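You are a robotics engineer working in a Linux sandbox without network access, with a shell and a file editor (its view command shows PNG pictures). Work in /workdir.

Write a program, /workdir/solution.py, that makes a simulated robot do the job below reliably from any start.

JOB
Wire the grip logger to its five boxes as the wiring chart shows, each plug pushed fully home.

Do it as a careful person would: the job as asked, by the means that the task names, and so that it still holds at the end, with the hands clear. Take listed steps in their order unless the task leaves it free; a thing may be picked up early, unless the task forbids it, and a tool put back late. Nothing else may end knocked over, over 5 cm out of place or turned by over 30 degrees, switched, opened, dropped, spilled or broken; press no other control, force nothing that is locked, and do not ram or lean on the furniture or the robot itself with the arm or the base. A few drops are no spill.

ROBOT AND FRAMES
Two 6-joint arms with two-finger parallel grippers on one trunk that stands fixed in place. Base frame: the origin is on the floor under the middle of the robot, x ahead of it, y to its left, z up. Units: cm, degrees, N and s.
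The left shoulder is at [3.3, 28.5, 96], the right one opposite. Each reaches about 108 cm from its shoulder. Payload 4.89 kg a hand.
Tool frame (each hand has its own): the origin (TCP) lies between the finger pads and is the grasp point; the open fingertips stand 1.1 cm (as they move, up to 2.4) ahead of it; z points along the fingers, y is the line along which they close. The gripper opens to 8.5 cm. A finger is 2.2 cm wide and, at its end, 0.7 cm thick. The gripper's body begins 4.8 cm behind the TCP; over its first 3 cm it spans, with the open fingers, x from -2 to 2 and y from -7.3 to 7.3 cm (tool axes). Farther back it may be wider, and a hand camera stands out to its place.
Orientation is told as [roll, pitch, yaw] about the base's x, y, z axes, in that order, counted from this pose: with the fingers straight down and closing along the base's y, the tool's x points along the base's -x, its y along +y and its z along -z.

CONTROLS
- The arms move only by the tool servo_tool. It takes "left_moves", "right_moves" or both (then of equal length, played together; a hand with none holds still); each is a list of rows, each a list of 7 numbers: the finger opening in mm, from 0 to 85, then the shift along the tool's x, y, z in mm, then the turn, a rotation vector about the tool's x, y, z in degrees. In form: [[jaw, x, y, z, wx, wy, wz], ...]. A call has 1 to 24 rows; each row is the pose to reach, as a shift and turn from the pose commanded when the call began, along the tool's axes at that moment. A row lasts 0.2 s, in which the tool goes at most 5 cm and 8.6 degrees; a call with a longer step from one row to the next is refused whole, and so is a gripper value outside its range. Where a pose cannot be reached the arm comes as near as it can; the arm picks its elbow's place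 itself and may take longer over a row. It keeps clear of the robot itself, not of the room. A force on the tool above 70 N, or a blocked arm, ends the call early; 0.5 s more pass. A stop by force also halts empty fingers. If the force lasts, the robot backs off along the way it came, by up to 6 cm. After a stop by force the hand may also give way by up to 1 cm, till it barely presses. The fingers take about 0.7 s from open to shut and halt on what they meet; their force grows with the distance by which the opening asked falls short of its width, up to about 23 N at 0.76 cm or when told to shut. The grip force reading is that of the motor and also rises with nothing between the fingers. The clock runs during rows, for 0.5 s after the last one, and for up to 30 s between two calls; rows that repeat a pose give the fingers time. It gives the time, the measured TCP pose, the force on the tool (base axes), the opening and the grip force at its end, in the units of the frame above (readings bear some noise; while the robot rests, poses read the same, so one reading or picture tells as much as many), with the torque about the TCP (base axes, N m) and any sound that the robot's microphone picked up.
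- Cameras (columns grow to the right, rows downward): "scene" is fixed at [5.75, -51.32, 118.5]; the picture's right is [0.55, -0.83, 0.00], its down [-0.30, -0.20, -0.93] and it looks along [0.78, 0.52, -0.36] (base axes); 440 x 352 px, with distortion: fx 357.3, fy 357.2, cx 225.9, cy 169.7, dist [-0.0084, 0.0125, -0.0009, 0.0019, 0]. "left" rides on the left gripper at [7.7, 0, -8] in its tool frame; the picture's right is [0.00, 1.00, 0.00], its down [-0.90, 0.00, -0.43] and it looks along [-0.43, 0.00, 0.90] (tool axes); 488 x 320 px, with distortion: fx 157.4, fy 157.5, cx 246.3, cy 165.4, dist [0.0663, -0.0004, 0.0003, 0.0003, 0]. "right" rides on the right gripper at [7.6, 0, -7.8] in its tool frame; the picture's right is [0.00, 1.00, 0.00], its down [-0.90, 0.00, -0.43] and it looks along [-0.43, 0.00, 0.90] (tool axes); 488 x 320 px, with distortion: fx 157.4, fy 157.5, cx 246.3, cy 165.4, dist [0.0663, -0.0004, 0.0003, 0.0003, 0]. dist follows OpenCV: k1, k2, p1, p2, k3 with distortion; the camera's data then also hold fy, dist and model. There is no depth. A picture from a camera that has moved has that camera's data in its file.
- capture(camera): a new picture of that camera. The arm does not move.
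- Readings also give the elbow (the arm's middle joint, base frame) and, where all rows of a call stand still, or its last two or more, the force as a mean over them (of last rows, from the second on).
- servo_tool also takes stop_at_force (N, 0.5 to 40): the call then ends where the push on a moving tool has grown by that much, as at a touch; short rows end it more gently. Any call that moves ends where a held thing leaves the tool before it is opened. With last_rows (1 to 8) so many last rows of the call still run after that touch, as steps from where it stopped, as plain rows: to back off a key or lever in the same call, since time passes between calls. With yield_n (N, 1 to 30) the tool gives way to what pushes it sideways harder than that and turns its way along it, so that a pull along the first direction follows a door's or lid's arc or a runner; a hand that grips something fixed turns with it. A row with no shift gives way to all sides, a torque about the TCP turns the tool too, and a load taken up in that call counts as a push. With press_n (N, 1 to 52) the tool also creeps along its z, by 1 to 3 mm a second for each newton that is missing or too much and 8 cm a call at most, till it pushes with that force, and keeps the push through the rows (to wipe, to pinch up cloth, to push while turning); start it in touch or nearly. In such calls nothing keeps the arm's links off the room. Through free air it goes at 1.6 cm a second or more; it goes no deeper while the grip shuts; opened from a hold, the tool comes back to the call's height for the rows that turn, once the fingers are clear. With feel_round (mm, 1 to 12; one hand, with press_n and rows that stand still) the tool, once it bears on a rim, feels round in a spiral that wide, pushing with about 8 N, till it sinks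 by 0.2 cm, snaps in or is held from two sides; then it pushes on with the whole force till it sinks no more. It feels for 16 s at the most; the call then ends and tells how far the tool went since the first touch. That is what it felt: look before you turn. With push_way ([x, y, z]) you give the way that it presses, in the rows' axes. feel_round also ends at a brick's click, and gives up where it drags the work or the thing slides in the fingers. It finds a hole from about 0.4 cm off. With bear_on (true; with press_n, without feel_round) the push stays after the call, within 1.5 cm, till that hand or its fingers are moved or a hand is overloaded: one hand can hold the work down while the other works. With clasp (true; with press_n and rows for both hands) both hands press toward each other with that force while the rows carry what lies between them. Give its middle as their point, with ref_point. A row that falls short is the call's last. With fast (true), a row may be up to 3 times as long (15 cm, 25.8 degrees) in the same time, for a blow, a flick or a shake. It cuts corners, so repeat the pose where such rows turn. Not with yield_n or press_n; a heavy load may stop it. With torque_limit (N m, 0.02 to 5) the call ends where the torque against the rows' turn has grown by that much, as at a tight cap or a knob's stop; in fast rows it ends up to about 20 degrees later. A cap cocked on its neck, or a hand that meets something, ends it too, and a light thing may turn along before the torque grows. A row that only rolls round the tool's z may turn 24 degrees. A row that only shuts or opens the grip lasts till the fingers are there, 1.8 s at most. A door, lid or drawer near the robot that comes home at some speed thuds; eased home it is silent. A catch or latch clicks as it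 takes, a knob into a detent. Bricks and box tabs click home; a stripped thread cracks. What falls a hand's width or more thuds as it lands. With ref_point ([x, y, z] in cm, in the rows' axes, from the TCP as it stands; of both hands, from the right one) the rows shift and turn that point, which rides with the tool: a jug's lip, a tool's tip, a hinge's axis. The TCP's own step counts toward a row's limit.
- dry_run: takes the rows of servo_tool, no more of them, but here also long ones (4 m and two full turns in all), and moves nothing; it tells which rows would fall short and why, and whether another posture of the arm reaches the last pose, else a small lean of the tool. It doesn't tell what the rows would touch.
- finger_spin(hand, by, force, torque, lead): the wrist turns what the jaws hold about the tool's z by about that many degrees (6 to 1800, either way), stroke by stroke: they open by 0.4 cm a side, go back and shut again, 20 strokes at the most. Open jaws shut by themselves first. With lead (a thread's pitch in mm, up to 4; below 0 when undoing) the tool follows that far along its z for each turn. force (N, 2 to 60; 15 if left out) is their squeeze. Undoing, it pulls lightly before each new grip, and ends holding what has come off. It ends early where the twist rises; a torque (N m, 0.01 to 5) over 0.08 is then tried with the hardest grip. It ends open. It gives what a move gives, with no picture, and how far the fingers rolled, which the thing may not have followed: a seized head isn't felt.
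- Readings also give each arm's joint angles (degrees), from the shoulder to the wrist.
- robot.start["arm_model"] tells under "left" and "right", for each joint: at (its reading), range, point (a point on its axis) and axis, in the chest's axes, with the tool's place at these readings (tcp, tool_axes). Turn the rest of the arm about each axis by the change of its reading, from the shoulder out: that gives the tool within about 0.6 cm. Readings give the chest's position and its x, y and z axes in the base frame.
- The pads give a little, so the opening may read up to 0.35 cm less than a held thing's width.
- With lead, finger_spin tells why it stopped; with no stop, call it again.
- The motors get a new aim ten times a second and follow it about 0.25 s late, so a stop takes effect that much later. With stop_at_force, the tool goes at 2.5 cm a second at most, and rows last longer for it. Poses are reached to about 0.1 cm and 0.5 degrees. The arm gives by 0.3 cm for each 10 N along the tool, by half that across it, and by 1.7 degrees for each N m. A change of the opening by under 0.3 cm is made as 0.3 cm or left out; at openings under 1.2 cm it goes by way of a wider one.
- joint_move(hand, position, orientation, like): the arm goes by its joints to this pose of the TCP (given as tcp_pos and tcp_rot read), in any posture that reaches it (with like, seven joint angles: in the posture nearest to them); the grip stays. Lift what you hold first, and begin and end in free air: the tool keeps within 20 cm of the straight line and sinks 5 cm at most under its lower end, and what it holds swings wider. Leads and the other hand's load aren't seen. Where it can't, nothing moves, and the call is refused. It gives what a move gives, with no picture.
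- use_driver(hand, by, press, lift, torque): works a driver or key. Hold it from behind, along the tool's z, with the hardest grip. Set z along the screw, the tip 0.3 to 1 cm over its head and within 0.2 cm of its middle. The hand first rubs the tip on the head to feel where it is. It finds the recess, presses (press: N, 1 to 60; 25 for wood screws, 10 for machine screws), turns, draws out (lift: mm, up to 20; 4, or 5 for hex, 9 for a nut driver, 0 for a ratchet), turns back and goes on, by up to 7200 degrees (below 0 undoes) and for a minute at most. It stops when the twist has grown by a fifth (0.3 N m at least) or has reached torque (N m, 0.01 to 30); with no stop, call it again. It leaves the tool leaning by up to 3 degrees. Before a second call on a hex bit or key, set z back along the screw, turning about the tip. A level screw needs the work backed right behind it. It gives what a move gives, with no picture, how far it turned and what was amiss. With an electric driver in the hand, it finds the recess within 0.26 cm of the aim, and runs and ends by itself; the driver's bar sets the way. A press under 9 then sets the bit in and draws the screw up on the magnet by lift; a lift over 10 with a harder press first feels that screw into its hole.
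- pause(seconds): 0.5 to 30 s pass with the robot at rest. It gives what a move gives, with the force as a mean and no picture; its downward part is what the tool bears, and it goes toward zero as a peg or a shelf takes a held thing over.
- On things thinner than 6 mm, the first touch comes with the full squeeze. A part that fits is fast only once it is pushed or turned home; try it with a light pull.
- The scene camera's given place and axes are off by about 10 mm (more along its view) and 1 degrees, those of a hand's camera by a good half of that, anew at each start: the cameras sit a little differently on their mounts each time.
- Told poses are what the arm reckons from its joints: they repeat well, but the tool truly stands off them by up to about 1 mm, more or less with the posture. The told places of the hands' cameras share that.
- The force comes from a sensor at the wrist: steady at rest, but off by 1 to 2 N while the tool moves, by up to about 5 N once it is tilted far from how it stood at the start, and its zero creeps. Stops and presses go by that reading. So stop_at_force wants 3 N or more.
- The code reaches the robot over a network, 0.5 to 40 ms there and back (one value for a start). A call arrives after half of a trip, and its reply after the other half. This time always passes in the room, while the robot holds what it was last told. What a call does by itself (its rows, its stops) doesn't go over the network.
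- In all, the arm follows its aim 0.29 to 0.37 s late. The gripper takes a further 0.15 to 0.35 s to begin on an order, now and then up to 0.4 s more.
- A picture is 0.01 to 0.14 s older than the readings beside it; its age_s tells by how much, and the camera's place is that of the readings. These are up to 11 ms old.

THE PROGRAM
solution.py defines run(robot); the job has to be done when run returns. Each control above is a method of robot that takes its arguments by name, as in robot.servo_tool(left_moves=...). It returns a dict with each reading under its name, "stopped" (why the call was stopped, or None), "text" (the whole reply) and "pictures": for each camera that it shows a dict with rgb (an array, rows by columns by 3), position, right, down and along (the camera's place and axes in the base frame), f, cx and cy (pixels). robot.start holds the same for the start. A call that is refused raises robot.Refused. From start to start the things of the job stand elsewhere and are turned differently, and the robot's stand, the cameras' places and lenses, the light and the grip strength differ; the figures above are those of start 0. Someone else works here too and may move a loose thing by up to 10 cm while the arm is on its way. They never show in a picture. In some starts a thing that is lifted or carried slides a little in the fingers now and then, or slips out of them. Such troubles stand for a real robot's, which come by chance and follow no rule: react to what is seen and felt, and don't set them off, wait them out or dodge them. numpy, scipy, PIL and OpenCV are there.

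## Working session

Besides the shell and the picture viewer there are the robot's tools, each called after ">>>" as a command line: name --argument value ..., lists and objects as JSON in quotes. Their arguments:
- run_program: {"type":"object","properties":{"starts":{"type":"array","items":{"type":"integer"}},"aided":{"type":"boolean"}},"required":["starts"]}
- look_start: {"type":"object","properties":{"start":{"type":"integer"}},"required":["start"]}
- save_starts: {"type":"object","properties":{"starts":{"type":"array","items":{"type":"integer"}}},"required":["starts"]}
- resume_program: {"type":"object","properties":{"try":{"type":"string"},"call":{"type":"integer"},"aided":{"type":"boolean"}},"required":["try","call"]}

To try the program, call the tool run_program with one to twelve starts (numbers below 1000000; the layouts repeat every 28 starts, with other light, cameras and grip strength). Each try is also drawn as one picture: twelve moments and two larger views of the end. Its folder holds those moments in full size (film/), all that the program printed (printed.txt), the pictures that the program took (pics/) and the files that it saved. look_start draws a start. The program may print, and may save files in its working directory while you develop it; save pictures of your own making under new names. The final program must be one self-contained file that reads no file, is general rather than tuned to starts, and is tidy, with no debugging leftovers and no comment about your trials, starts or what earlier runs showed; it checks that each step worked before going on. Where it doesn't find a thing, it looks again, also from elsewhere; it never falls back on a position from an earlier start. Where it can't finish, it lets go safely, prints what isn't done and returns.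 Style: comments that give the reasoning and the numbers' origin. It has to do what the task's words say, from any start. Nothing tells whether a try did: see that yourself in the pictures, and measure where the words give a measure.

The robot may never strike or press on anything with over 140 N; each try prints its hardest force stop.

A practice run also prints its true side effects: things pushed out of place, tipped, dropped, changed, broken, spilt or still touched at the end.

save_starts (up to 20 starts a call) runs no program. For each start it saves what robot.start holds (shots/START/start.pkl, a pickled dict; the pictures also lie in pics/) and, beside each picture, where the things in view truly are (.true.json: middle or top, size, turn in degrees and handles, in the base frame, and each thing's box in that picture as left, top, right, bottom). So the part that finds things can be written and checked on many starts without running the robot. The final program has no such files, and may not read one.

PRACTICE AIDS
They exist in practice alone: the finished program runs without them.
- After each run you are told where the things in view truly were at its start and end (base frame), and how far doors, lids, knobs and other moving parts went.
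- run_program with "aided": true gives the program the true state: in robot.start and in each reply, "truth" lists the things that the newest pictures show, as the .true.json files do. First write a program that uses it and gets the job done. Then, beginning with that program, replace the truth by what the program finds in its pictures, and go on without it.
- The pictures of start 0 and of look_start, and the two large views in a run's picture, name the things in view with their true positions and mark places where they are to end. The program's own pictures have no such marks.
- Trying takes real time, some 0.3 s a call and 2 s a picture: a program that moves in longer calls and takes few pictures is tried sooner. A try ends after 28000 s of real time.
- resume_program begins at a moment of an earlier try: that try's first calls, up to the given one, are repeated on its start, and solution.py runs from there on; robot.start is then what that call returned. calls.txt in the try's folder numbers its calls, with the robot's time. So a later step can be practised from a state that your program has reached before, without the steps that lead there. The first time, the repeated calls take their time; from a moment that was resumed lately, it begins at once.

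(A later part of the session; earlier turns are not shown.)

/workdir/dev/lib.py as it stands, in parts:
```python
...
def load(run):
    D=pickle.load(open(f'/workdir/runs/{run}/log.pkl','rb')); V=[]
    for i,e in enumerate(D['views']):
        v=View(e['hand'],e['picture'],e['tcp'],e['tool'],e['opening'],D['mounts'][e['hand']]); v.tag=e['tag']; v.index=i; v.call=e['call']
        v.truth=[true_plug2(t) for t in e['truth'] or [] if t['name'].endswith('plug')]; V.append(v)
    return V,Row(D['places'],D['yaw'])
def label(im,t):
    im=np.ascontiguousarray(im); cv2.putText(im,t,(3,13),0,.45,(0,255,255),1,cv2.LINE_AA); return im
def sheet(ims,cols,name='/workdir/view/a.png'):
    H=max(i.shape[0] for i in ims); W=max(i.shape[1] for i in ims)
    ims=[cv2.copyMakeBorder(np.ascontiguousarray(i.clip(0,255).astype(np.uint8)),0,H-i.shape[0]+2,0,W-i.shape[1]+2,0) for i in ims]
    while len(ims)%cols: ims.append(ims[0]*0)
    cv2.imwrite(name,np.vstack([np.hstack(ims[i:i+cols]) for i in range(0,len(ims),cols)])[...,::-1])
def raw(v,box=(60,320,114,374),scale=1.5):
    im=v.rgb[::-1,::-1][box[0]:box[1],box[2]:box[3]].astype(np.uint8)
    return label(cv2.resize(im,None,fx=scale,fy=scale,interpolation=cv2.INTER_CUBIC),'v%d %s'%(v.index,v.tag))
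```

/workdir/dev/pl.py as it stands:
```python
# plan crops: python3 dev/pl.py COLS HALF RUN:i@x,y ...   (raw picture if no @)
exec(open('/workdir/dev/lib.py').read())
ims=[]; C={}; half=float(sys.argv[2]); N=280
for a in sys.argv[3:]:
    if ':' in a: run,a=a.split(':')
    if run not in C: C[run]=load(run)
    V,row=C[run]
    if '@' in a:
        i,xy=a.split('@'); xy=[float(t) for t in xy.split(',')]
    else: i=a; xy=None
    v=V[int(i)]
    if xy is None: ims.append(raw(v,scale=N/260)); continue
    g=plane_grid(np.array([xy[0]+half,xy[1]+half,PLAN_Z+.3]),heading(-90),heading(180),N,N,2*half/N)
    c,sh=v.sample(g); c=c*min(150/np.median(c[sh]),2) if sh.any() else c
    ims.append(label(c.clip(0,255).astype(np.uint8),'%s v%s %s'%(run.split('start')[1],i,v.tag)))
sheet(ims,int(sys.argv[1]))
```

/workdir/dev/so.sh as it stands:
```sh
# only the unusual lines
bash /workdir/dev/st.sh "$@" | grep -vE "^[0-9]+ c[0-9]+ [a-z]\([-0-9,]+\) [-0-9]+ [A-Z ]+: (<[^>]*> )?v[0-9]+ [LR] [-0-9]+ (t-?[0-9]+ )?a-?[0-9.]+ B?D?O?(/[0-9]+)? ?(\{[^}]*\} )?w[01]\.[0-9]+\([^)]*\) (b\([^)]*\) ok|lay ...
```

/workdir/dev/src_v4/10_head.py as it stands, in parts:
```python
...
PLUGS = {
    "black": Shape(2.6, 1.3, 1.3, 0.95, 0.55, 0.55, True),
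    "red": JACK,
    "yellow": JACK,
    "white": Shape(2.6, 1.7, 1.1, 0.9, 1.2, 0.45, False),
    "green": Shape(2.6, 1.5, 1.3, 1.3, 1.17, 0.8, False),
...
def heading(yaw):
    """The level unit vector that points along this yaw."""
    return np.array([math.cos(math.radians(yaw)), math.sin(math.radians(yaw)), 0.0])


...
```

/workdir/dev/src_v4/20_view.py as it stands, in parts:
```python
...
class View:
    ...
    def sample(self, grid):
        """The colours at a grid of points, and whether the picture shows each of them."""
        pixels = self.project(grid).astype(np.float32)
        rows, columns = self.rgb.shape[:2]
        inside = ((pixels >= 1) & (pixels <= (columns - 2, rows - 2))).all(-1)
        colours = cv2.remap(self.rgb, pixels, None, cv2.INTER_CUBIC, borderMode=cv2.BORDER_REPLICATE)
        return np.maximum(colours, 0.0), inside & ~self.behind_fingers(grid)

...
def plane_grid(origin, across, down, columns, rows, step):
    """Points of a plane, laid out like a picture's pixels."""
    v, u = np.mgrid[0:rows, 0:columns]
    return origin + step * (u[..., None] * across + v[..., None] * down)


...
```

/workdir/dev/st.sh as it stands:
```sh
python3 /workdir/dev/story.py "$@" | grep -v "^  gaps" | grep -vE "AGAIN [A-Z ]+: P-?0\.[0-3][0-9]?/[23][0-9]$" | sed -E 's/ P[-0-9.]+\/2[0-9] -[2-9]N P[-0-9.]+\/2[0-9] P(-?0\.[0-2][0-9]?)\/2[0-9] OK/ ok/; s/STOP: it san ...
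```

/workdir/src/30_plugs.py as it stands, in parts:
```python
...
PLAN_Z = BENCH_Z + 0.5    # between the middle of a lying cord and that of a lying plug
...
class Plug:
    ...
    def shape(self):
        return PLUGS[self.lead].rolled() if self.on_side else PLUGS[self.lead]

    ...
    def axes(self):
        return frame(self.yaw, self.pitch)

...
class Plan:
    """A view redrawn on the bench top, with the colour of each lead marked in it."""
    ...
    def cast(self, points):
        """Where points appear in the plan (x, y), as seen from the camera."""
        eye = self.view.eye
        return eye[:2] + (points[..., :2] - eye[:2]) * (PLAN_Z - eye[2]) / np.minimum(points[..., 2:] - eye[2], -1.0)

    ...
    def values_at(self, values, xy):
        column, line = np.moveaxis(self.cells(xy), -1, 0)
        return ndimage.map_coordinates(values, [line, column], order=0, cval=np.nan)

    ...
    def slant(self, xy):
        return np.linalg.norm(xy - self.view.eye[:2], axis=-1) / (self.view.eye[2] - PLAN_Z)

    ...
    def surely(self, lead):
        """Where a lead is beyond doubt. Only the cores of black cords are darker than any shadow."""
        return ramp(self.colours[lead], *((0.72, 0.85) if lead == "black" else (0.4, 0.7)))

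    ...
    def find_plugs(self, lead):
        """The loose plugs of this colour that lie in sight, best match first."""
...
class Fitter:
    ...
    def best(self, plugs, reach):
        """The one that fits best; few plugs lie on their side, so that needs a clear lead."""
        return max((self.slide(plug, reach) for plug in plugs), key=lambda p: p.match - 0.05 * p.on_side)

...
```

```bash
cd /workdir; bash dev/so.sh 020_ | cut -c1-200; grep -h " soft " runs/020_*/dev.txt | awk '{print $4}' | sort -n | uniq -c | tr '\n' ';'
```

```text
== 020_start59
294 c164 y(78,4) 133 CH B: v46 L 129 a-0.4 D {2^ 1^ 2 28^ 40+3 3} soft0.16/4.3 w1.51(1.1) b(1.0) P1.65/25 -2N P1.63/23 BLOCKED v50 lay(75,6,129)
894 c518 y(87,3) 0 AGAIN CH B: soft0.2/11.8 HELDUP v111 P0.59/22 P0.54/23
  SHORTS 0.29 0.22 0.23 0.21 0.54 0.23 0.23 0.20 0.22 0.17
997 c591 y(87,3) 0 OUT CH B: w1.51(0.8) lay(73,2,45) Fstop SNAGGED v120
1101 c663 b(87,12) 0 AGAIN POWER: P-0.71/0
1128 c684 y(87,3) 0 AGAIN CH B: left P0.07/22
  SHORTS 0.30 0.20 - 0.19 0.07 0.26 0.21 0.36 0.19 0.15
1222 c751 b(86,15) 65 POWER: NOGRASP
1222 c751 b(86,15) 10.0 DRAW:
1226 c753 b(86,15) 65 POWER: NOGRASP
1226 c753 b(86,15) 10.0 DRAW:
1231 c755 b(86,15) 63 POWER: NOGRASP
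1231 c755 b(86,15) 10.0 DRAW:
1236 c757 b(86,15) 65 POWER: NOGRASP
1236 c757 b(86,15) 10.0 DRAW:
1241 c759 b(86,15) 10.0 DRAW: v142 L 105 t18 a-3.0 {3^ 3^ 2 6^ 8} w0.14
1265 c771 b(86,15) 65 POWER: NOGRASP
1265 c771 b(86,15) 10.0 DRAW:
1269 c773 b(86,15) 65 POWER: NOGRASP
1269 c773 b(86,15) 10.0 DRAW: v146 L 105 a-3.0 {3^ 3^ 2 6^ 8} w0.22 lay(69,30,105) Fstop SNAGGED v149
1308 c790 b(86,15) 52 POWER: NOGRASP
1308 c790 b(86,15) 10.0 DRAW: v150 L -60 a-3.0 B {3^ 3^ 2^ 6^ 6} w0.25 lay(66,28,-60) Fstop
1403 c834 b(87,35) 0 AGAIN SUPPLY: P-0.73/1
1504 c907 y(87,-16) 0 AGAIN RIGHT F: P0.4/22
  SHORTS - 0.21 0.23 0.23 0.25 0.26 0.21 0.40 0.20 0.18
1548 c939 b(86,15) 52 SUPPLY: NOGRASP
1548 c939 b(86,15) 10.0 DRAW: v170 L -75 t24 a-3.0 B {3^ 5^ 6^ 3^ 6} w0.25 lay(72,22,-75) Fstop SNAGGED v173
1582 c955 b(86,15) 54 SUPPLY: NOGRASP
1582 c955 b(86,15) 10.0 DRAW:
1586 c957 b(86,15) 54 SUPPLY: NOGRASP
1586 c957 b(86,15) 10.0 DRAW:
1590 c959 b(86,15) 54 SUPPLY: NOGRASP
1590 c959 b(86,15) 10.0 DRAW:
1595 c961 b(86,15) 10.0 DRAW:
1599 c963 b(86,15) 54 SUPPLY: NOGRASP
1599 c963 b(86,15) 10.0 DRAW:
1604 c965 b(86,15) 54 SUPPLY: NOGRASP
1604 c965 b(86,15) 10.0 DRAW:
1608 c967 b(86,15) 54 SUPPLY: NOGRASP
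1608 c967 b(86,15) 10.0 DRAW:
1613 c969 b(86,15) 54 SUPPLY: NOGRASP
1613 c969 b(86,15) 10.0 DRAW:
1617 c971 b(86,15) 10.0 DRAW:
1621 c973 b(86,15) 54 SUPPLY: NOGRASP
1621 c973 b(86,15) 10.0 DRAW:
1626 c975 b(86,15) 54 SUPPLY: NOGRASP
1626 c975 b(86,15) 10.0 DRAW:
1630 c977 b(86,15) 54 SUPPLY: NOGRASP
1630 c977 b(86,15) 10.0 DRAW:
1635 c979 b(86,15) 54 SUPPLY: NOGRASP
1635 c979 b(86,15) 10.0 DRAW:
1639 c981 b(86,15) 10.0 DRAW:
1657 c991 b(87,12) 0 AGAIN POWER: P-0.65/1
  SHORTS 0.22 - 0.21 0.26 0.25 0.22 0.35 0.20 0.17
== 020_start61
344 c205 w(79,-41) -137 VIDEO: <n3 m0.92 p-2 l0.0 t-2 dz-0.2 y0> v52 R 44 t8 a-0.6 B {1^ 2^ 2 14^ 22} soft0.16/6.3 w1.8(-0.3 y-178 p-1)
371 c221 w(79,-41) -137 VIDEO: <n3 m0.76 p-4 l0.0 t-2 dz-0.2 y0> v57 R 44 t10 a1.3 B {22^ 13^ 4 20^ 18+3} w1.8(1.7 y-179 p-2)
402 c237 w(79,-41) -135 VIDEO: <n3 m0.78 p-2 l0.0 t-1 dz-0.2 y1> v62 R 46 t8 a1.3 B {24^ 22^ 16 20^ 17+3} w1.8(1.6 y-179 p-3)
493 c287 w(77,-41) -162 VIDEO: <n3 m0.84 p-24 l0.1 S t-23 dz-0.3 y22> v73 R 20 t30 a-0.6 B {2^ 2^ 3^ 6^ 34} left w0.0(1.0 y170 p-25)
522 c303 w(77,-41) 10.0 DRAW: v76 R -45 a-3.0 B {2^ 2^ 3^ 6^ 34} w0.2(1.9 y-133 p-21) lay(71,-29,-45) Fstop
551 c318 w(71,-33) 178 VIDEO: <n3 m0.79 p-6 l0.0 S t-9 dz0.0 y4> v82 R -5 t12 a-0.6 B {1^ 2^ 3^ 5^ 25} w1.73(-0.7 y179 p-2) lay(68,-33,-40) Fstop
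  SHORTS 0.08 0.10 0.10 0.12 0.13 0.13 0.14 0.10 0.08 0.12
== 020_start62
326 c183 w(82,-33) 171 VIDEO: v46 R 170 t0 a-0.6 D w1.68(0.8) b(0.8 y0 p3) P1.06/25 -0N FEEL v50 ok
628 c338 r(76,30) -157 CH A: v77 L -159 a-0.4 D w1.47(0.7) b(0.7) P0.08/24 -2N FEEL v81 ok
  SHORTS 0.25 0.18 0.14 0.17 0.15 0.24 0.16 0.17 0.11 0.09
== 020_start63
510 c282 b(67,8) 146 POWER: v64 L -33 a-0.6 B w1.32(-0.5 y-180 p-1) lay(67,9,40) Fstop
813 c468 y(86,3) 0 AGAIN CH B: P0.03/25 left
  SHORTS 0.05 0.07 0.08 0.07 0.03 0.03 0.03 0.08 0.08 0.10
== 020_start64
706 c395 r(74,32) 97 LEFT F: v87 L 98 a-0.4 D w1.48(0.4) b(0.4 y-0 p3) P0.76/22 -4N P0.7/24 P-0.39/22 OK
  SHORTS 0.08 0.07 0.04 0.05 0.07 0.07 0.07 0.10 0.06 0.08
== 020_start65
416 c236 w(73,-25) -139 CAMERA: <n3 m0.83 p-2 l0.0 t-1 dz-0.1 y-2> v58 R -140 t4 a-0.6 D {2^ 1 2 21^ 42} w1.75(0.8) b(0.9) P0.47/25 1N FEEL v62 ok
704 c393 r(73,28) -169 LEFT F: v89 L 173 a-0.4 DO/15 w1.52(0.6) b(0.6 y0 p-4) P2.88/26 0N FEEL v93 ok
798 c446 r(86,23) 0 AGAIN LEFT F: soft0.11/1.0 P0.44/25
  SHORTS 0.10 0.44 0.11 0.11 0.10 0.13 0.12 0.11 0.09 -0.01
927 c541 r(86,23) 0 OUT LEFT F: w1.56(0.6) lay(73,22,45) Fstop
955 c557 r(74,24) 85 LEFT F: <n3 m0.79 p-8 l0.0 t-6 dz-0.1 y-2> v109 L 82 t-2 a-0.4 DO {5^+12 23^+4 37^ 15^+13 26+14 23} w1.48(-0.2 y0 p-7) b(0.1) P0.88/22 -5N P-0.27/22 P-0.32/24 OK
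  SHORTS 0.13 0.37 0.11 0.09 0.09 0.12 0.08 0.08 0.06 0.00
1154 c702 r(86,23) 0 OUT LEFT F: w1.52(0.6) lay(73,22,45) Fstop
1182 c718 r(74,23) 67 LEFT F: <n3 m0.81 p-8 l0.0 t-6 dz-0.1 y0> v128 L 66 t-2 a-0.4 DO {14^+8 20^+3 32^ 19^+15 26+15 18} soft0.15/4.1 w1.52(-0.2 y0 p-7) b(-0.0) ok
  SHORTS 0.11 0.39 0.13 0.12 0.10 0.11 0.09 0.09 0.05 -0.01
1382 c862 r(86,23) 0 OUT LEFT F: w1.52(0.6) lay(73,22,45) Fstop
1408 c878 r(74,23) 65 LEFT F: <n3 m0.81 p-8 l0.0 t-6 dz-0.1 y-1> v147 L 62 t-2 a-0.4 DO {20^+10 21^+6 28^ 18^+14 25+16 26} soft0.15/3.7 w1.48(-0.2 y1 p-6) b(0.0) ok
1477 c923 r(86,23) 0 AGAIN LEFT F: P0.4/22
  SHORTS 0.11 0.40 0.12 0.12 0.09 0.10 0.08 0.09 0.08 0.02
== 020_start66
46 c23 g(69,-25) 148 NETWORK: v16 R -33 a-0.6 B w1.47(-0.5 y-180 p-2) lay(67,-28,40) Fstop
  SHORTS 0.16 0.17 0.18 0.17 0.07 0.08 0.07 0.10 0.13 0.13
== 020_start80
872 c504 g(86,-6) 0 AGAIN NET: P0.86/0
  SHORTS 0.12 0.11 0.06 0.06 0.06 0.07 0.86 0.06 0.04 0.04
924 c544 g(86,-6) 0 OUT NET: w1.52(1.1) lay(73,-7,45) Fstop
950 c560 g(73,-5) 79 NET: <n3 m0.74 p0 l0.1 t0 dz-0.1 y0> v113 R 78 a-0.6 D {1^ 3^ 5^ 4^ 14} w1.56(1.1) b(1.0) P1.12/22 -0N FEEL v117 P0.57/24 -4N P0.54/25 P0.36/22 OK
1099 c661 g(86,-6) 0 AGAIN NET: soft0.52/22.6 HELDUP v124 P-0.08/22 P0.77/0
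  SHORTS 0.11 0.11 0.08 0.08 0.06 0.06 0.77 0.08 0.06 0.03
1163 c712 g(86,-6) 0 OUT NET: w1.47(1.1) lay(73,-7,45) Fstop SNAGGED v131
1190 c727 g(86,-6) 6.0 DRAW: v113 R -60 a-3.0 B {1^ 3^ 5^ 4^ 14} w0.53 lay(74,-17,-60) left SNAGGED v135
1218 c743 g(81,-4) 32 NET: <n3 m0.67 p-16 l1.1 t-2 dz-0.2 y-2> v138 R 30 t-10 a-0.6 D {1^ 2^ 2 8^ 25} w1.52(0.3 y-1 p-4) b(0.9 y1 p12) P1.04/25 -0N FEEL v142 ok
  SHORTS 0.11 0.07 0.08 0.08 0.07 0.06 0.10 0.07 0.05 0.03
      1 -0.31;      1 -0.22;      2 -0.12;      5 -0.11;      2 -0.1;      8 -0.09;      5 -0.08;      5 -0.07;      4 -0.05;     19 -0.04;     16 -0.03;     11 -0.02;     22 -0.01;      6 -0.0;     28 0.0;     23 0.01;     22 0.02;      9 0.03;     44 0.04;     13 0.05;     22 0.06;     13 0.08;      2 0.09;      2 0.1;      1 0.11;      2 0.15;      2 0.16;      1 0.2;      1 0.52;
```

```bash
cd /workdir && export OMP_NUM_THREADS=1 OPENBLAS_NUM_THREADS=1 && python3 - <<'E'
exec(open('/workdir/dev/lib.py').read())
V,row=load('020_start65')
print([(v.index,v.tag) for v in V[84:115]])
ims=[]
for i in (2,87,92,93,95,104,105,106,107,109,112,114):
    v=V[i]; ims.append(raw(v,box=(20,300,84,404),scale=0.95 ))
sheet(ims,4)
E
```

```text
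[(84, ''), (85, 'shut'), (86, 'laid'), (87, ''), (88, ''), (89, ''), (90, ''), (91, 'shut'), (92, 'before'), (93, 'FEEL'), (94, 'pressed'), (95, 'pressed'), (96, 'pressed'), (97, 'pressed'), (98, 'pressed'), (99, 'pressed'), (100, 'pressed'), (101, 'pressed'), (102, 'pressed'), (103, 'pressed'), (104, 'shut'), (105, 'laid'), (106, ''), (107, ''), (108, ''), (109, ''), (110, ''), (111, 'shut'), (112, 'before'), (113, 'pressed'), (114, 'pressed')]
```

View /workdir/view/a.png

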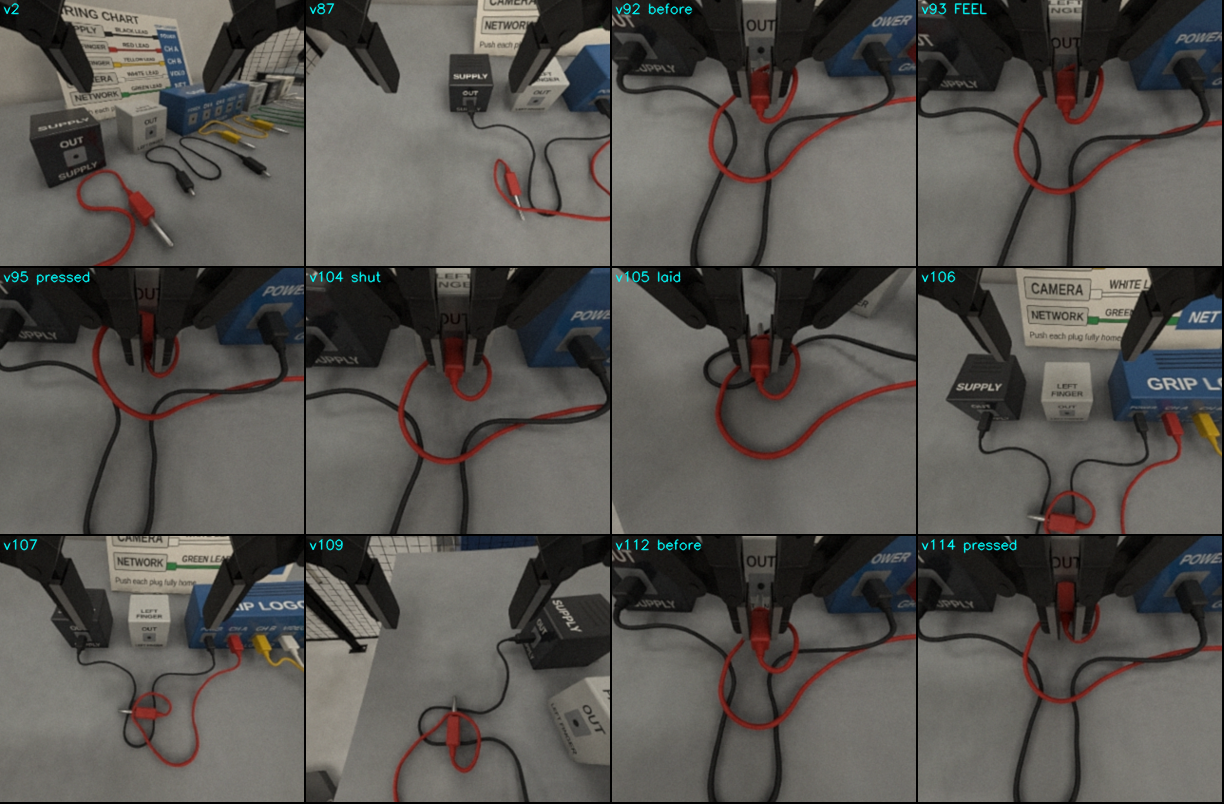

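```bash
cd /workdir && export OMP_NUM_THREADS=1 OPENBLAS_NUM_THREADS=1 && bash dev/st.sh 011 012 013 014 017 020 | grep -E "^==|[BD ]O(/[0-9]+)? " | grep -B1 -E "[BD ]O(/[0-9]+)? " | grep -v "^--" | cut -c1-200; bash dev/st.sh 020_start59 | sed -n 4,22p | cut -c1-200; python3 - <<'E'
exec(open('/workdir/dev/lib.py').read())
V,row=load('020_start59')
ims=[]
for i in (46,49,50,52,58,59,111,113,119,120,121,141):
    v=V[i]; ims.append(raw(v,box=(20,300,84,404),scale=0.95 ))
sheet(ims,4)
E
```

```text
== 013_start10
256 c140 y(73,2) -175 CH B: v40 R 186 a-0.4 DO {2^+7 3^+3 19^ 5^+7 12+7 17} w1.48(0.9) b(0.8) ok
== 013_start14
274 c154 w(81,-35) -178 VIDEO: v40 R 1 t12 a-0.6 BO {1^+18 43^ 44^ 4^+18 16+18} w1.73(-0.2 y180 p0) lay(75,-17,-40)
== 014_start21
431 c227 w(74,-31) -164 VIDEO: v61 R 15 a-0.6 BO {1^+10 25^ 29^ 3+10 5+10} w1.71(-0.6 y-180 p0) lay(72,-22,-40)
== 014_start26
253 c140 y(75,-9) 164 CH B: v40 R 161 a-0.4 DO {2^+4 3^ 17^ 4^+5 10+5 6} w1.52(0.6) b(0.7) ok
== 017_start29
48 c23 g(74,-30) 146 NET: <n3 m0.90 p6 l0.0 t3 dz0.1 y0> v16 R 147 t12 a-0.6 DO {2^+8 17^+3 24^ 4^+8 9+8} w1.48(1.2 y-0 p3) b(0.9 y0 p-3) P1.09/23 1N FEEL v20 ok
== 017_start49
353 c207 w(73,-32) -162 VIDEO: v52 R 17 a-1.6 BO {25^+12 56^ 49^ 5^+25 6+25} w1.71(-1.4 y179 p0) lay(73,-23,-40)
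== 017_start52
1018 c588 w(76,-5) 85 VIDEO: <n3 m0.49 p-20 l0.0 S t-20 dz-0.0 y156> v120 R 75 t-14 a-1.6 O {32^+5 46^ 36^ 17^+17 37+17} w0.28(1.8 y-175 p-1)
1190 c684 w(75,-10) 67 VIDEO: <n3 m0.73 p0 l0.0 S t-3 dz0.1 y-2> v151 R 66 a-2.8 O {24^ 12^ 11^ 14^ 6+7} w0.63(3.3 y-3 p-3) lay(71,-7,66) Fstop
== 020_start65
704 c393 r(73,28) -169 LEFT F: v89 L 173 a-0.4 DO/15 w1.52(0.6) b(0.6 y0 p-4) P2.88/26 0N FEEL v93 ok
955 c557 r(74,24) 85 LEFT F: <n3 m0.79 p-8 l0.0 t-6 dz-0.1 y-2> v109 L 82 t-2 a-0.4 DO {5^+12 23^+4 37^ 15^+13 26+14 23} w1.48(-0.2 y0 p-7) b(0.1) P0.88/22 -5N P-0.27/22 P-0.32/24 OK
1182 c718 r(74,23) 67 LEFT F: <n3 m0.81 p-8 l0.0 t-6 dz-0.1 y0> v128 L 66 t-2 a-0.4 DO {14^+8 20^+3 32^ 19^+15 26+15 18} soft0.15/4.1 w1.52(-0.2 y0 p-7) b(-0.0) ok
1408 c878 r(74,23) 65 LEFT F: <n3 m0.81 p-8 l0.0 t-6 dz-0.1 y-1> v147 L 62 t-2 a-0.4 DO {20^+10 21^+6 28^ 18^+14 25+16 26} soft0.15/3.7 w1.48(-0.2 y1 p-6) b(0.0) ok
== 020_start66
250 c146 y(74,2) -175 CH B: v40 R 186 a-0.4 DO {2^+6 3^+5 18^ 5^+6 14+6 23} w1.47(0.8) b(0.8) ok
143 c76 g(73,-9) 108 NET: v28 R 107 a-0.6 D w1.48(0.8) b(0.8) ok
196 c109 y(83,-4) -162 RIGHT F: v34 R 17 a2.9 B {4^ 4^ 4^ 25^ 88 5} w0.65(3.1 y180 p0) lay(72,-12,40)
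234 c128 y(75,-8) -162 RIGHT F: v40 R -157 a-0.4 D/4 w1.51(0.7) b(0.7) ok
294 c164 y(78,4) 133 CH B: v46 L 129 a-0.4 D {2^ 1^ 2 28^ 40+3 3} soft0.16/4.3 w1.51(1.1) b(1.0) P1.65/25 -2N P1.63/23 BLOCKED v50 lay(75,6,129)
356 c200 y(75,6) 108 CH B: v55 L 106 a-0.4 D {1^ 2^ 3^ 21^ 65+4 9} w1.48(0.6) b(0.7) ok
419 c238 w(66,-26) -158 VIDEO: v61 R 21 a-0.6 B w1.69(-0.5 y-180 p0) lay(67,-17,-40)
453 c257 w(67,-17) 142 VIDEO: v67 R 141 a-0.6 D w1.73(0.9) b(0.8) ok
513 c290 w(69,-32) -121 CAMERA: v73 R -122 a-0.6 D w1.69(0.9) b(0.9 y0 p3) ok
568 c323 b(75,12) 142 SUPPLY: v79 L 143 a-0.6 D {5^ 6^ 5^ 5^ 6} w1.33(0.8) b(0.9) ok
628 c355 b(73,9) 126 POWER: <n3 m0.80 p-18 l0.0 t-18 dz-0.1 y4> v85 L -58 t24 a-0.6 B w1.37(0.2 y178 p-18) lay(70,9,40)
664 c374 b(70,9) -169 POWER: v91 L -170 a-0.6 D w1.33(1.0) b(0.9) ok
718 c407 r(75,33) 178 CH A: v97 L -170 a-0.4 D/13 w1.51(0.7) b(0.6) ok
785 c444 r(74,35) 115 LEFT F: v103 L 116 a-0.4 D w1.48(0.7) b(0.6) ok
894 c518 y(87,3) 0 AGAIN CH B: soft0.2/11.8 HELDUP v111 P0.59/22 P0.54/23
  SHORTS 0.29 0.22 0.23 0.21 0.54 0.23 0.23 0.20 0.22 0.17
997 c591 y(87,3) 0 OUT CH B: w1.51(0.8) lay(73,2,45) Fstop SNAGGED v120
1022 c608 y(81,5) 13 CH B: v124 L 15 a-0.4 D {1^ 1 2 34^ 51 5} w1.51(0.5) b(0.5) ok
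1101 c663 b(87,12) 0 AGAIN POWER: P-0.71/0
1128 c684 y(87,3) 0 AGAIN CH B: left P0.07/22
```

View /workdir/view/a.png

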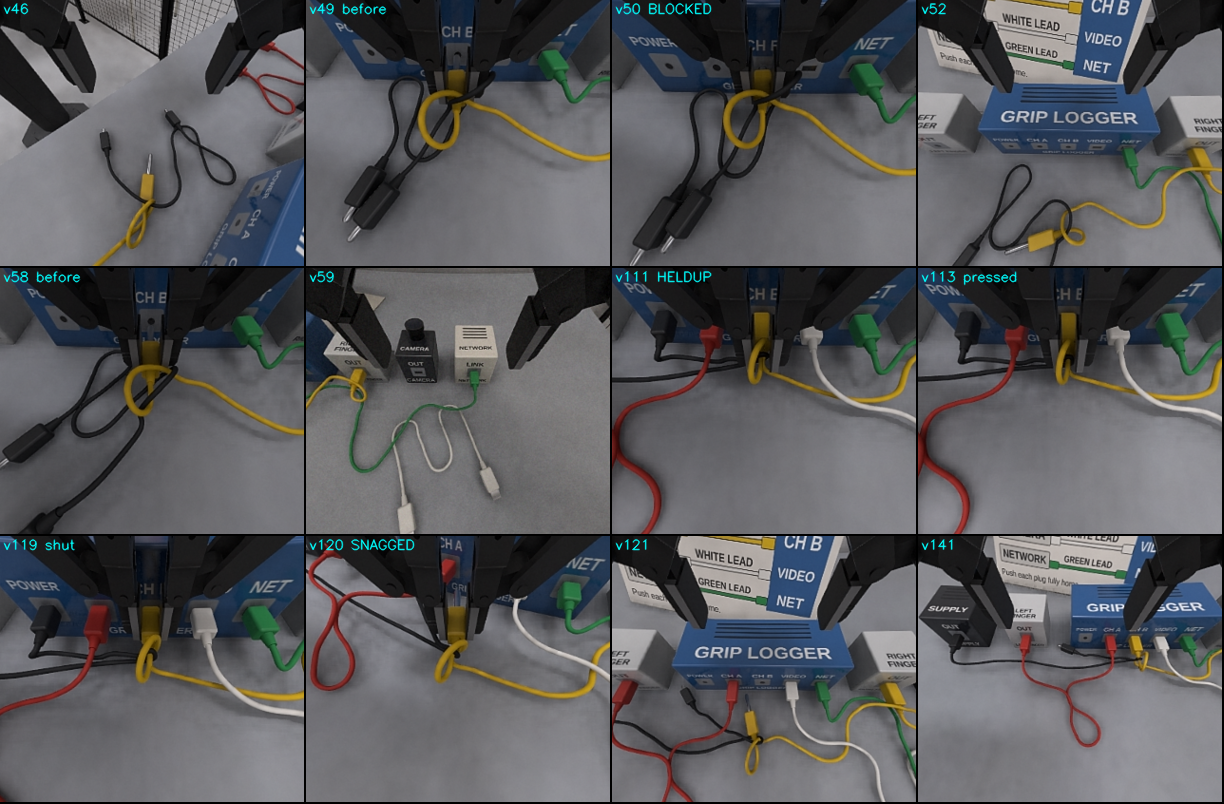

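```bash
cd /workdir && export OMP_NUM_THREADS=1 OPENBLAS_NUM_THREADS=1 && grep -A7 "AGAIN NET$" runs/020_start80/dev.txt | cut -c1-190 | head -34; grep -h "pressed" runs/020_start59/dev.txt | sed -n '5,6p;19p' | cut -c1-190; python3 - <<'E'
exec(open('/workdir/dev/lib.py').read())
V,row=load('020_start80')
ims=[]
for v in V:
    if v.tag in('pressed','HELDUP') and abs(v.tcp[1]+5.7)<1: ims.append(raw(v,box=(130,320,144,344),scale=1.4))
V,row=load('020_start59')
ims+=[raw(v,box=(130,320,144,344),scale=1.4) for v in V if v.tag=='pressed' and abs(v.tcp[1]+15.4)<1][:3]
sheet(ims,4)
E
```

```text
  872 c504 TASK green [86.43 -5.88 77.58] 0 AGAIN NET
  877 c507     down [81.89 -5.88 79.54] F [-0.8 -0.2  1. ] w 2.49  
  879 c508     soft -0.22 3.2 0.95
  879 c508     push 0.86 0.0 0.73 0 [0. 0. 0.]
  879 c509     pressed [81.87 -5.89 79.55] F [-1.8 -0.6  0.7] w 0.73   v104 TRUE green [85.15 -5.8  77.6 ] off [ 3.28  0.08 -1.95] dyaw -0 pitch 0
  883 c512 TASK yellow [ 86.4  -15.59  77.59] 0 AGAIN RIGHT FINGER
  887 c515     down [ 81.49 -15.59  79.57] F [-0.5 -0.4  0.5] w 2.64  
  889 c516     soft -0.07 0.1 0.95
--
 1099 c661 TASK green [86.43 -5.88 77.58] 0 AGAIN NET
 1104 c664     down [81.98 -5.82 79.45] F [-0.8  0.4  0.3] w 2.49  
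 1106 c665     soft 0.52 22.6 0.95
 1106 c666     HELDUP [81.97 -5.82 79.45] F [-0.3  0.4  0.4] w 1.47   v124 TRUE green [84.45 -5.8  77.7 ] off [ 2.48  0.03 -1.75] dyaw -1 pitch -3
 1109 c669     push -0.08 21.8 1.47 3 [-0.01 -3.14 -0.5 ]
 1109 c670     pressed [82.81 -5.81 79.27] F [-22.1  -2.7  -0.1] w 1.47   v125 TRUE green [85.25 -5.8  77.6 ] off [ 2.44  0.01 -1.67] dyaw -1 pitch 0
 1117 c676     down [81.97 -5.84 79.48] F [-0.5  0.8  1.3] w 2.6  
 1119 c677     soft -0.31 4.6 0.95
--
 1374 c846 TASK green [86.43 -5.88 77.58] 0 AGAIN NET
 1380 c849     down [81.92 -5.85 79.51] F [-0.8  0.2  0.2] w 2.49  
 1381 c850     soft 0.04 0.0 0.95
 1384 c853     push 0.1 22.1 0.99 3 [-0.   -1.34  4.2 ]
 1384 c854     pressed [82.63 -5.83 79.54] F [-22.7  -1.4   4.1] w 0.99   v149 TRUE green [85.25 -5.8  77.6 ] off [ 2.62  0.04 -1.94] dyaw 0 pitch 1
 1388 c857 TASK yellow [ 86.4  -15.59  77.59] 0 AGAIN RIGHT FINGER
 1393 c860     down [ 81.5  -15.55  79.54] F [-0.4  0.   0.3] w 2.6  
 1395 c861     soft 0.04 0.0 0.95
  904 c526     pressed [81.92  2.9  79.33] F [-20.9   0.    0.1] w 1.12   v112 TRUE yellow [85.    3.02 77.6 ] off [ 3.08  0.1  -1.73] dyaw -1 pitch 0
  918 c536     pressed [81.97  2.94 79.4 ] F [-24.4   0.6   1.4] w 1.01   v113 TRUE yellow [85.    3.   77.58] off [ 3.03  0.08 -1.82] dyaw 0 pitch 1
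 1185 c725     pressed [ 82.07 -15.59  79.44] F [-22.6  -2.7   2.9] w 1.04   v135 TRUE yellow [ 85.   -15.5   77.58] off [ 2.93  0.11 -1.86] dyaw 0 pitch 1
```

View /workdir/view/a.png

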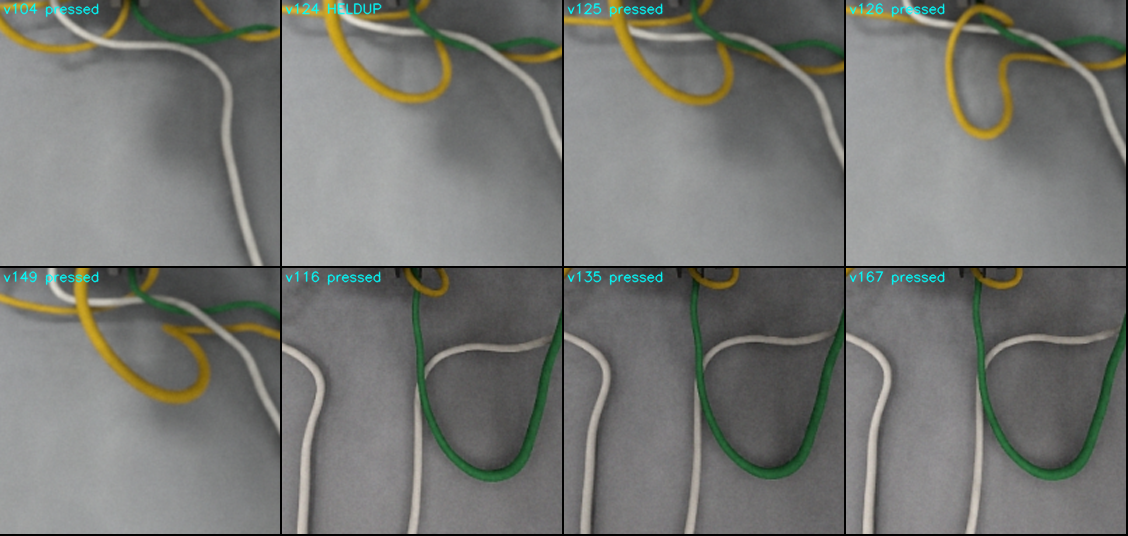

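```bash
cd /workdir && export OMP_NUM_THREADS=1 OPENBLAS_NUM_THREADS=1 && cat > dev/t13.py <<'E'
# who lies over each plug in the survey's overviews
exec(open('/workdir/dev/lib.py').read())
def over(plan, plug):
    half = plug.shape.length / 2
    spine = plan.cast(plug.centre + np.outer(np.arange(-half - 2.5, half, 0.1), plug.axes[:, 0]))
    return {lead: np.nansum(plan.values_at(plan.surely(lead), spine)) * 0.1 for lead in PLUGS if lead != plug.lead}
seen={}; ims=[]
for d in sorted(glob.glob('/workdir/runs/0*_start*/log.pkl'))[::-1]:
    run=d.split('/')[-2]; s=int(run.split('start')[1])%28
    if s in seen or int(run[:3]) in (15,16,18,19) or int(run[:3])<11: continue
    V,row=load(run); seen[s]=run; best={}
    for v in V[10:14]:
        P=Plan(v,row)
        for lead in PLUGS:
            for p in P.find_plugs(lead):
                sl=P.slant(p.centre[:2]); key=next((k for k in best if k[0]==lead and np.hypot(k[1]-p.centre[0],k[2]-p.centre[1])<2),(lead,*p.centre[:2]))
                if sl<1.3 and p.match>.55 and (key not in best or sl<best[key][0]): best[key]=(sl,over(P,p),v,p)
    for key,(sl,o,v,p) in best.items():
        l=max(o,key=o.get)
        if o[l]>.05:
            print(s,run,key[0],p.centre[:2].round(),'under',l,round(o[l],2),'slant %.1f'%sl)
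            N=180;half=5;g=plane_grid(np.array([p.centre[0]+half,p.centre[1]+half,PLAN_Z+.3]),heading(-90),heading(180),N,N,2*half/N)
            c,sh=v.sample(g); c=c*min(150/np.median(c[sh]),2); ims.append(label(c.clip(0,255).astype(np.uint8),'%d %s<%s %.2f'%(s,key[0][0],l[0],o[l])))
print(len(seen)); sheet(ims,6)
E
timeout 550 python3 dev/t13.py | tail -1
```

```text
(no output)
```

View /workdir/view/a.png

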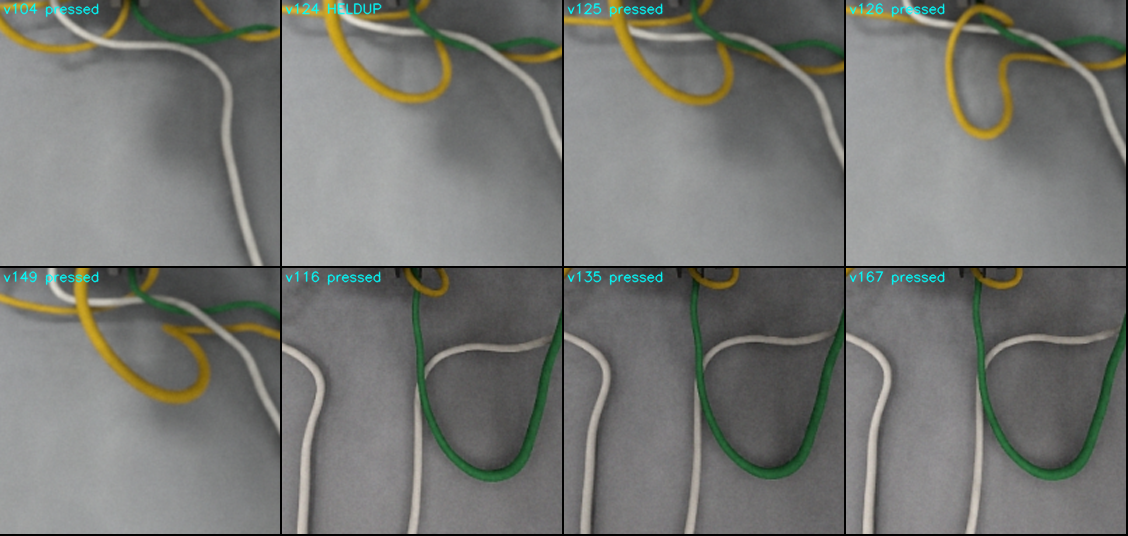

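```bash
cd /workdir && export OMP_NUM_THREADS=1 OPENBLAS_NUM_THREADS=1 && python3 - <<'E'
s=open('dev/t13.py').read()
s=s.replace("for p in P.find_plugs(lead):","for p in [q for q in v.truth if q.lead==lead]:")
open('dev/t13.py','w').write(s)
E
time timeout 400 python3 dev/t13.py | tail -1
```

```text
28
real	0m37.901s
user	0m30.524s
sys	0m7.796s
```

View /workdir/view/a.png

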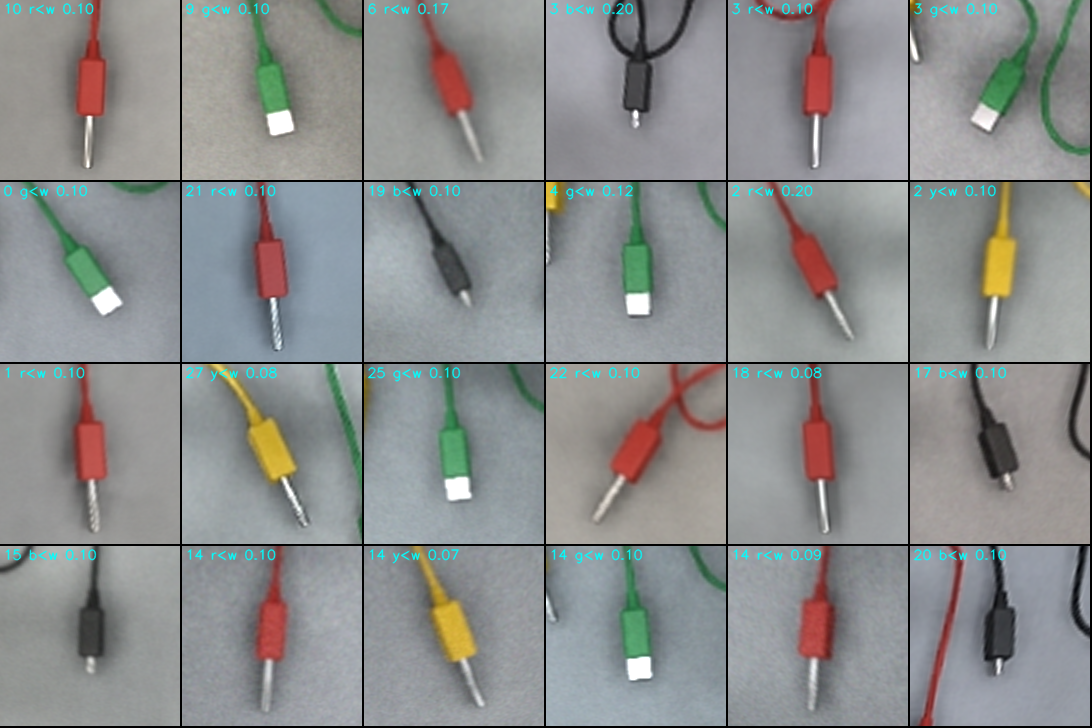

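```bash
cd /workdir && export OMP_NUM_THREADS=1 OPENBLAS_NUM_THREADS=1 && python3 dev/pl.py 4 14 020_start59:10@79,4 33@79,0 38@79,0 44@79,0 46@79,4 52@79,4 55@79,4 77@79,8
```

```text
(no output)
```

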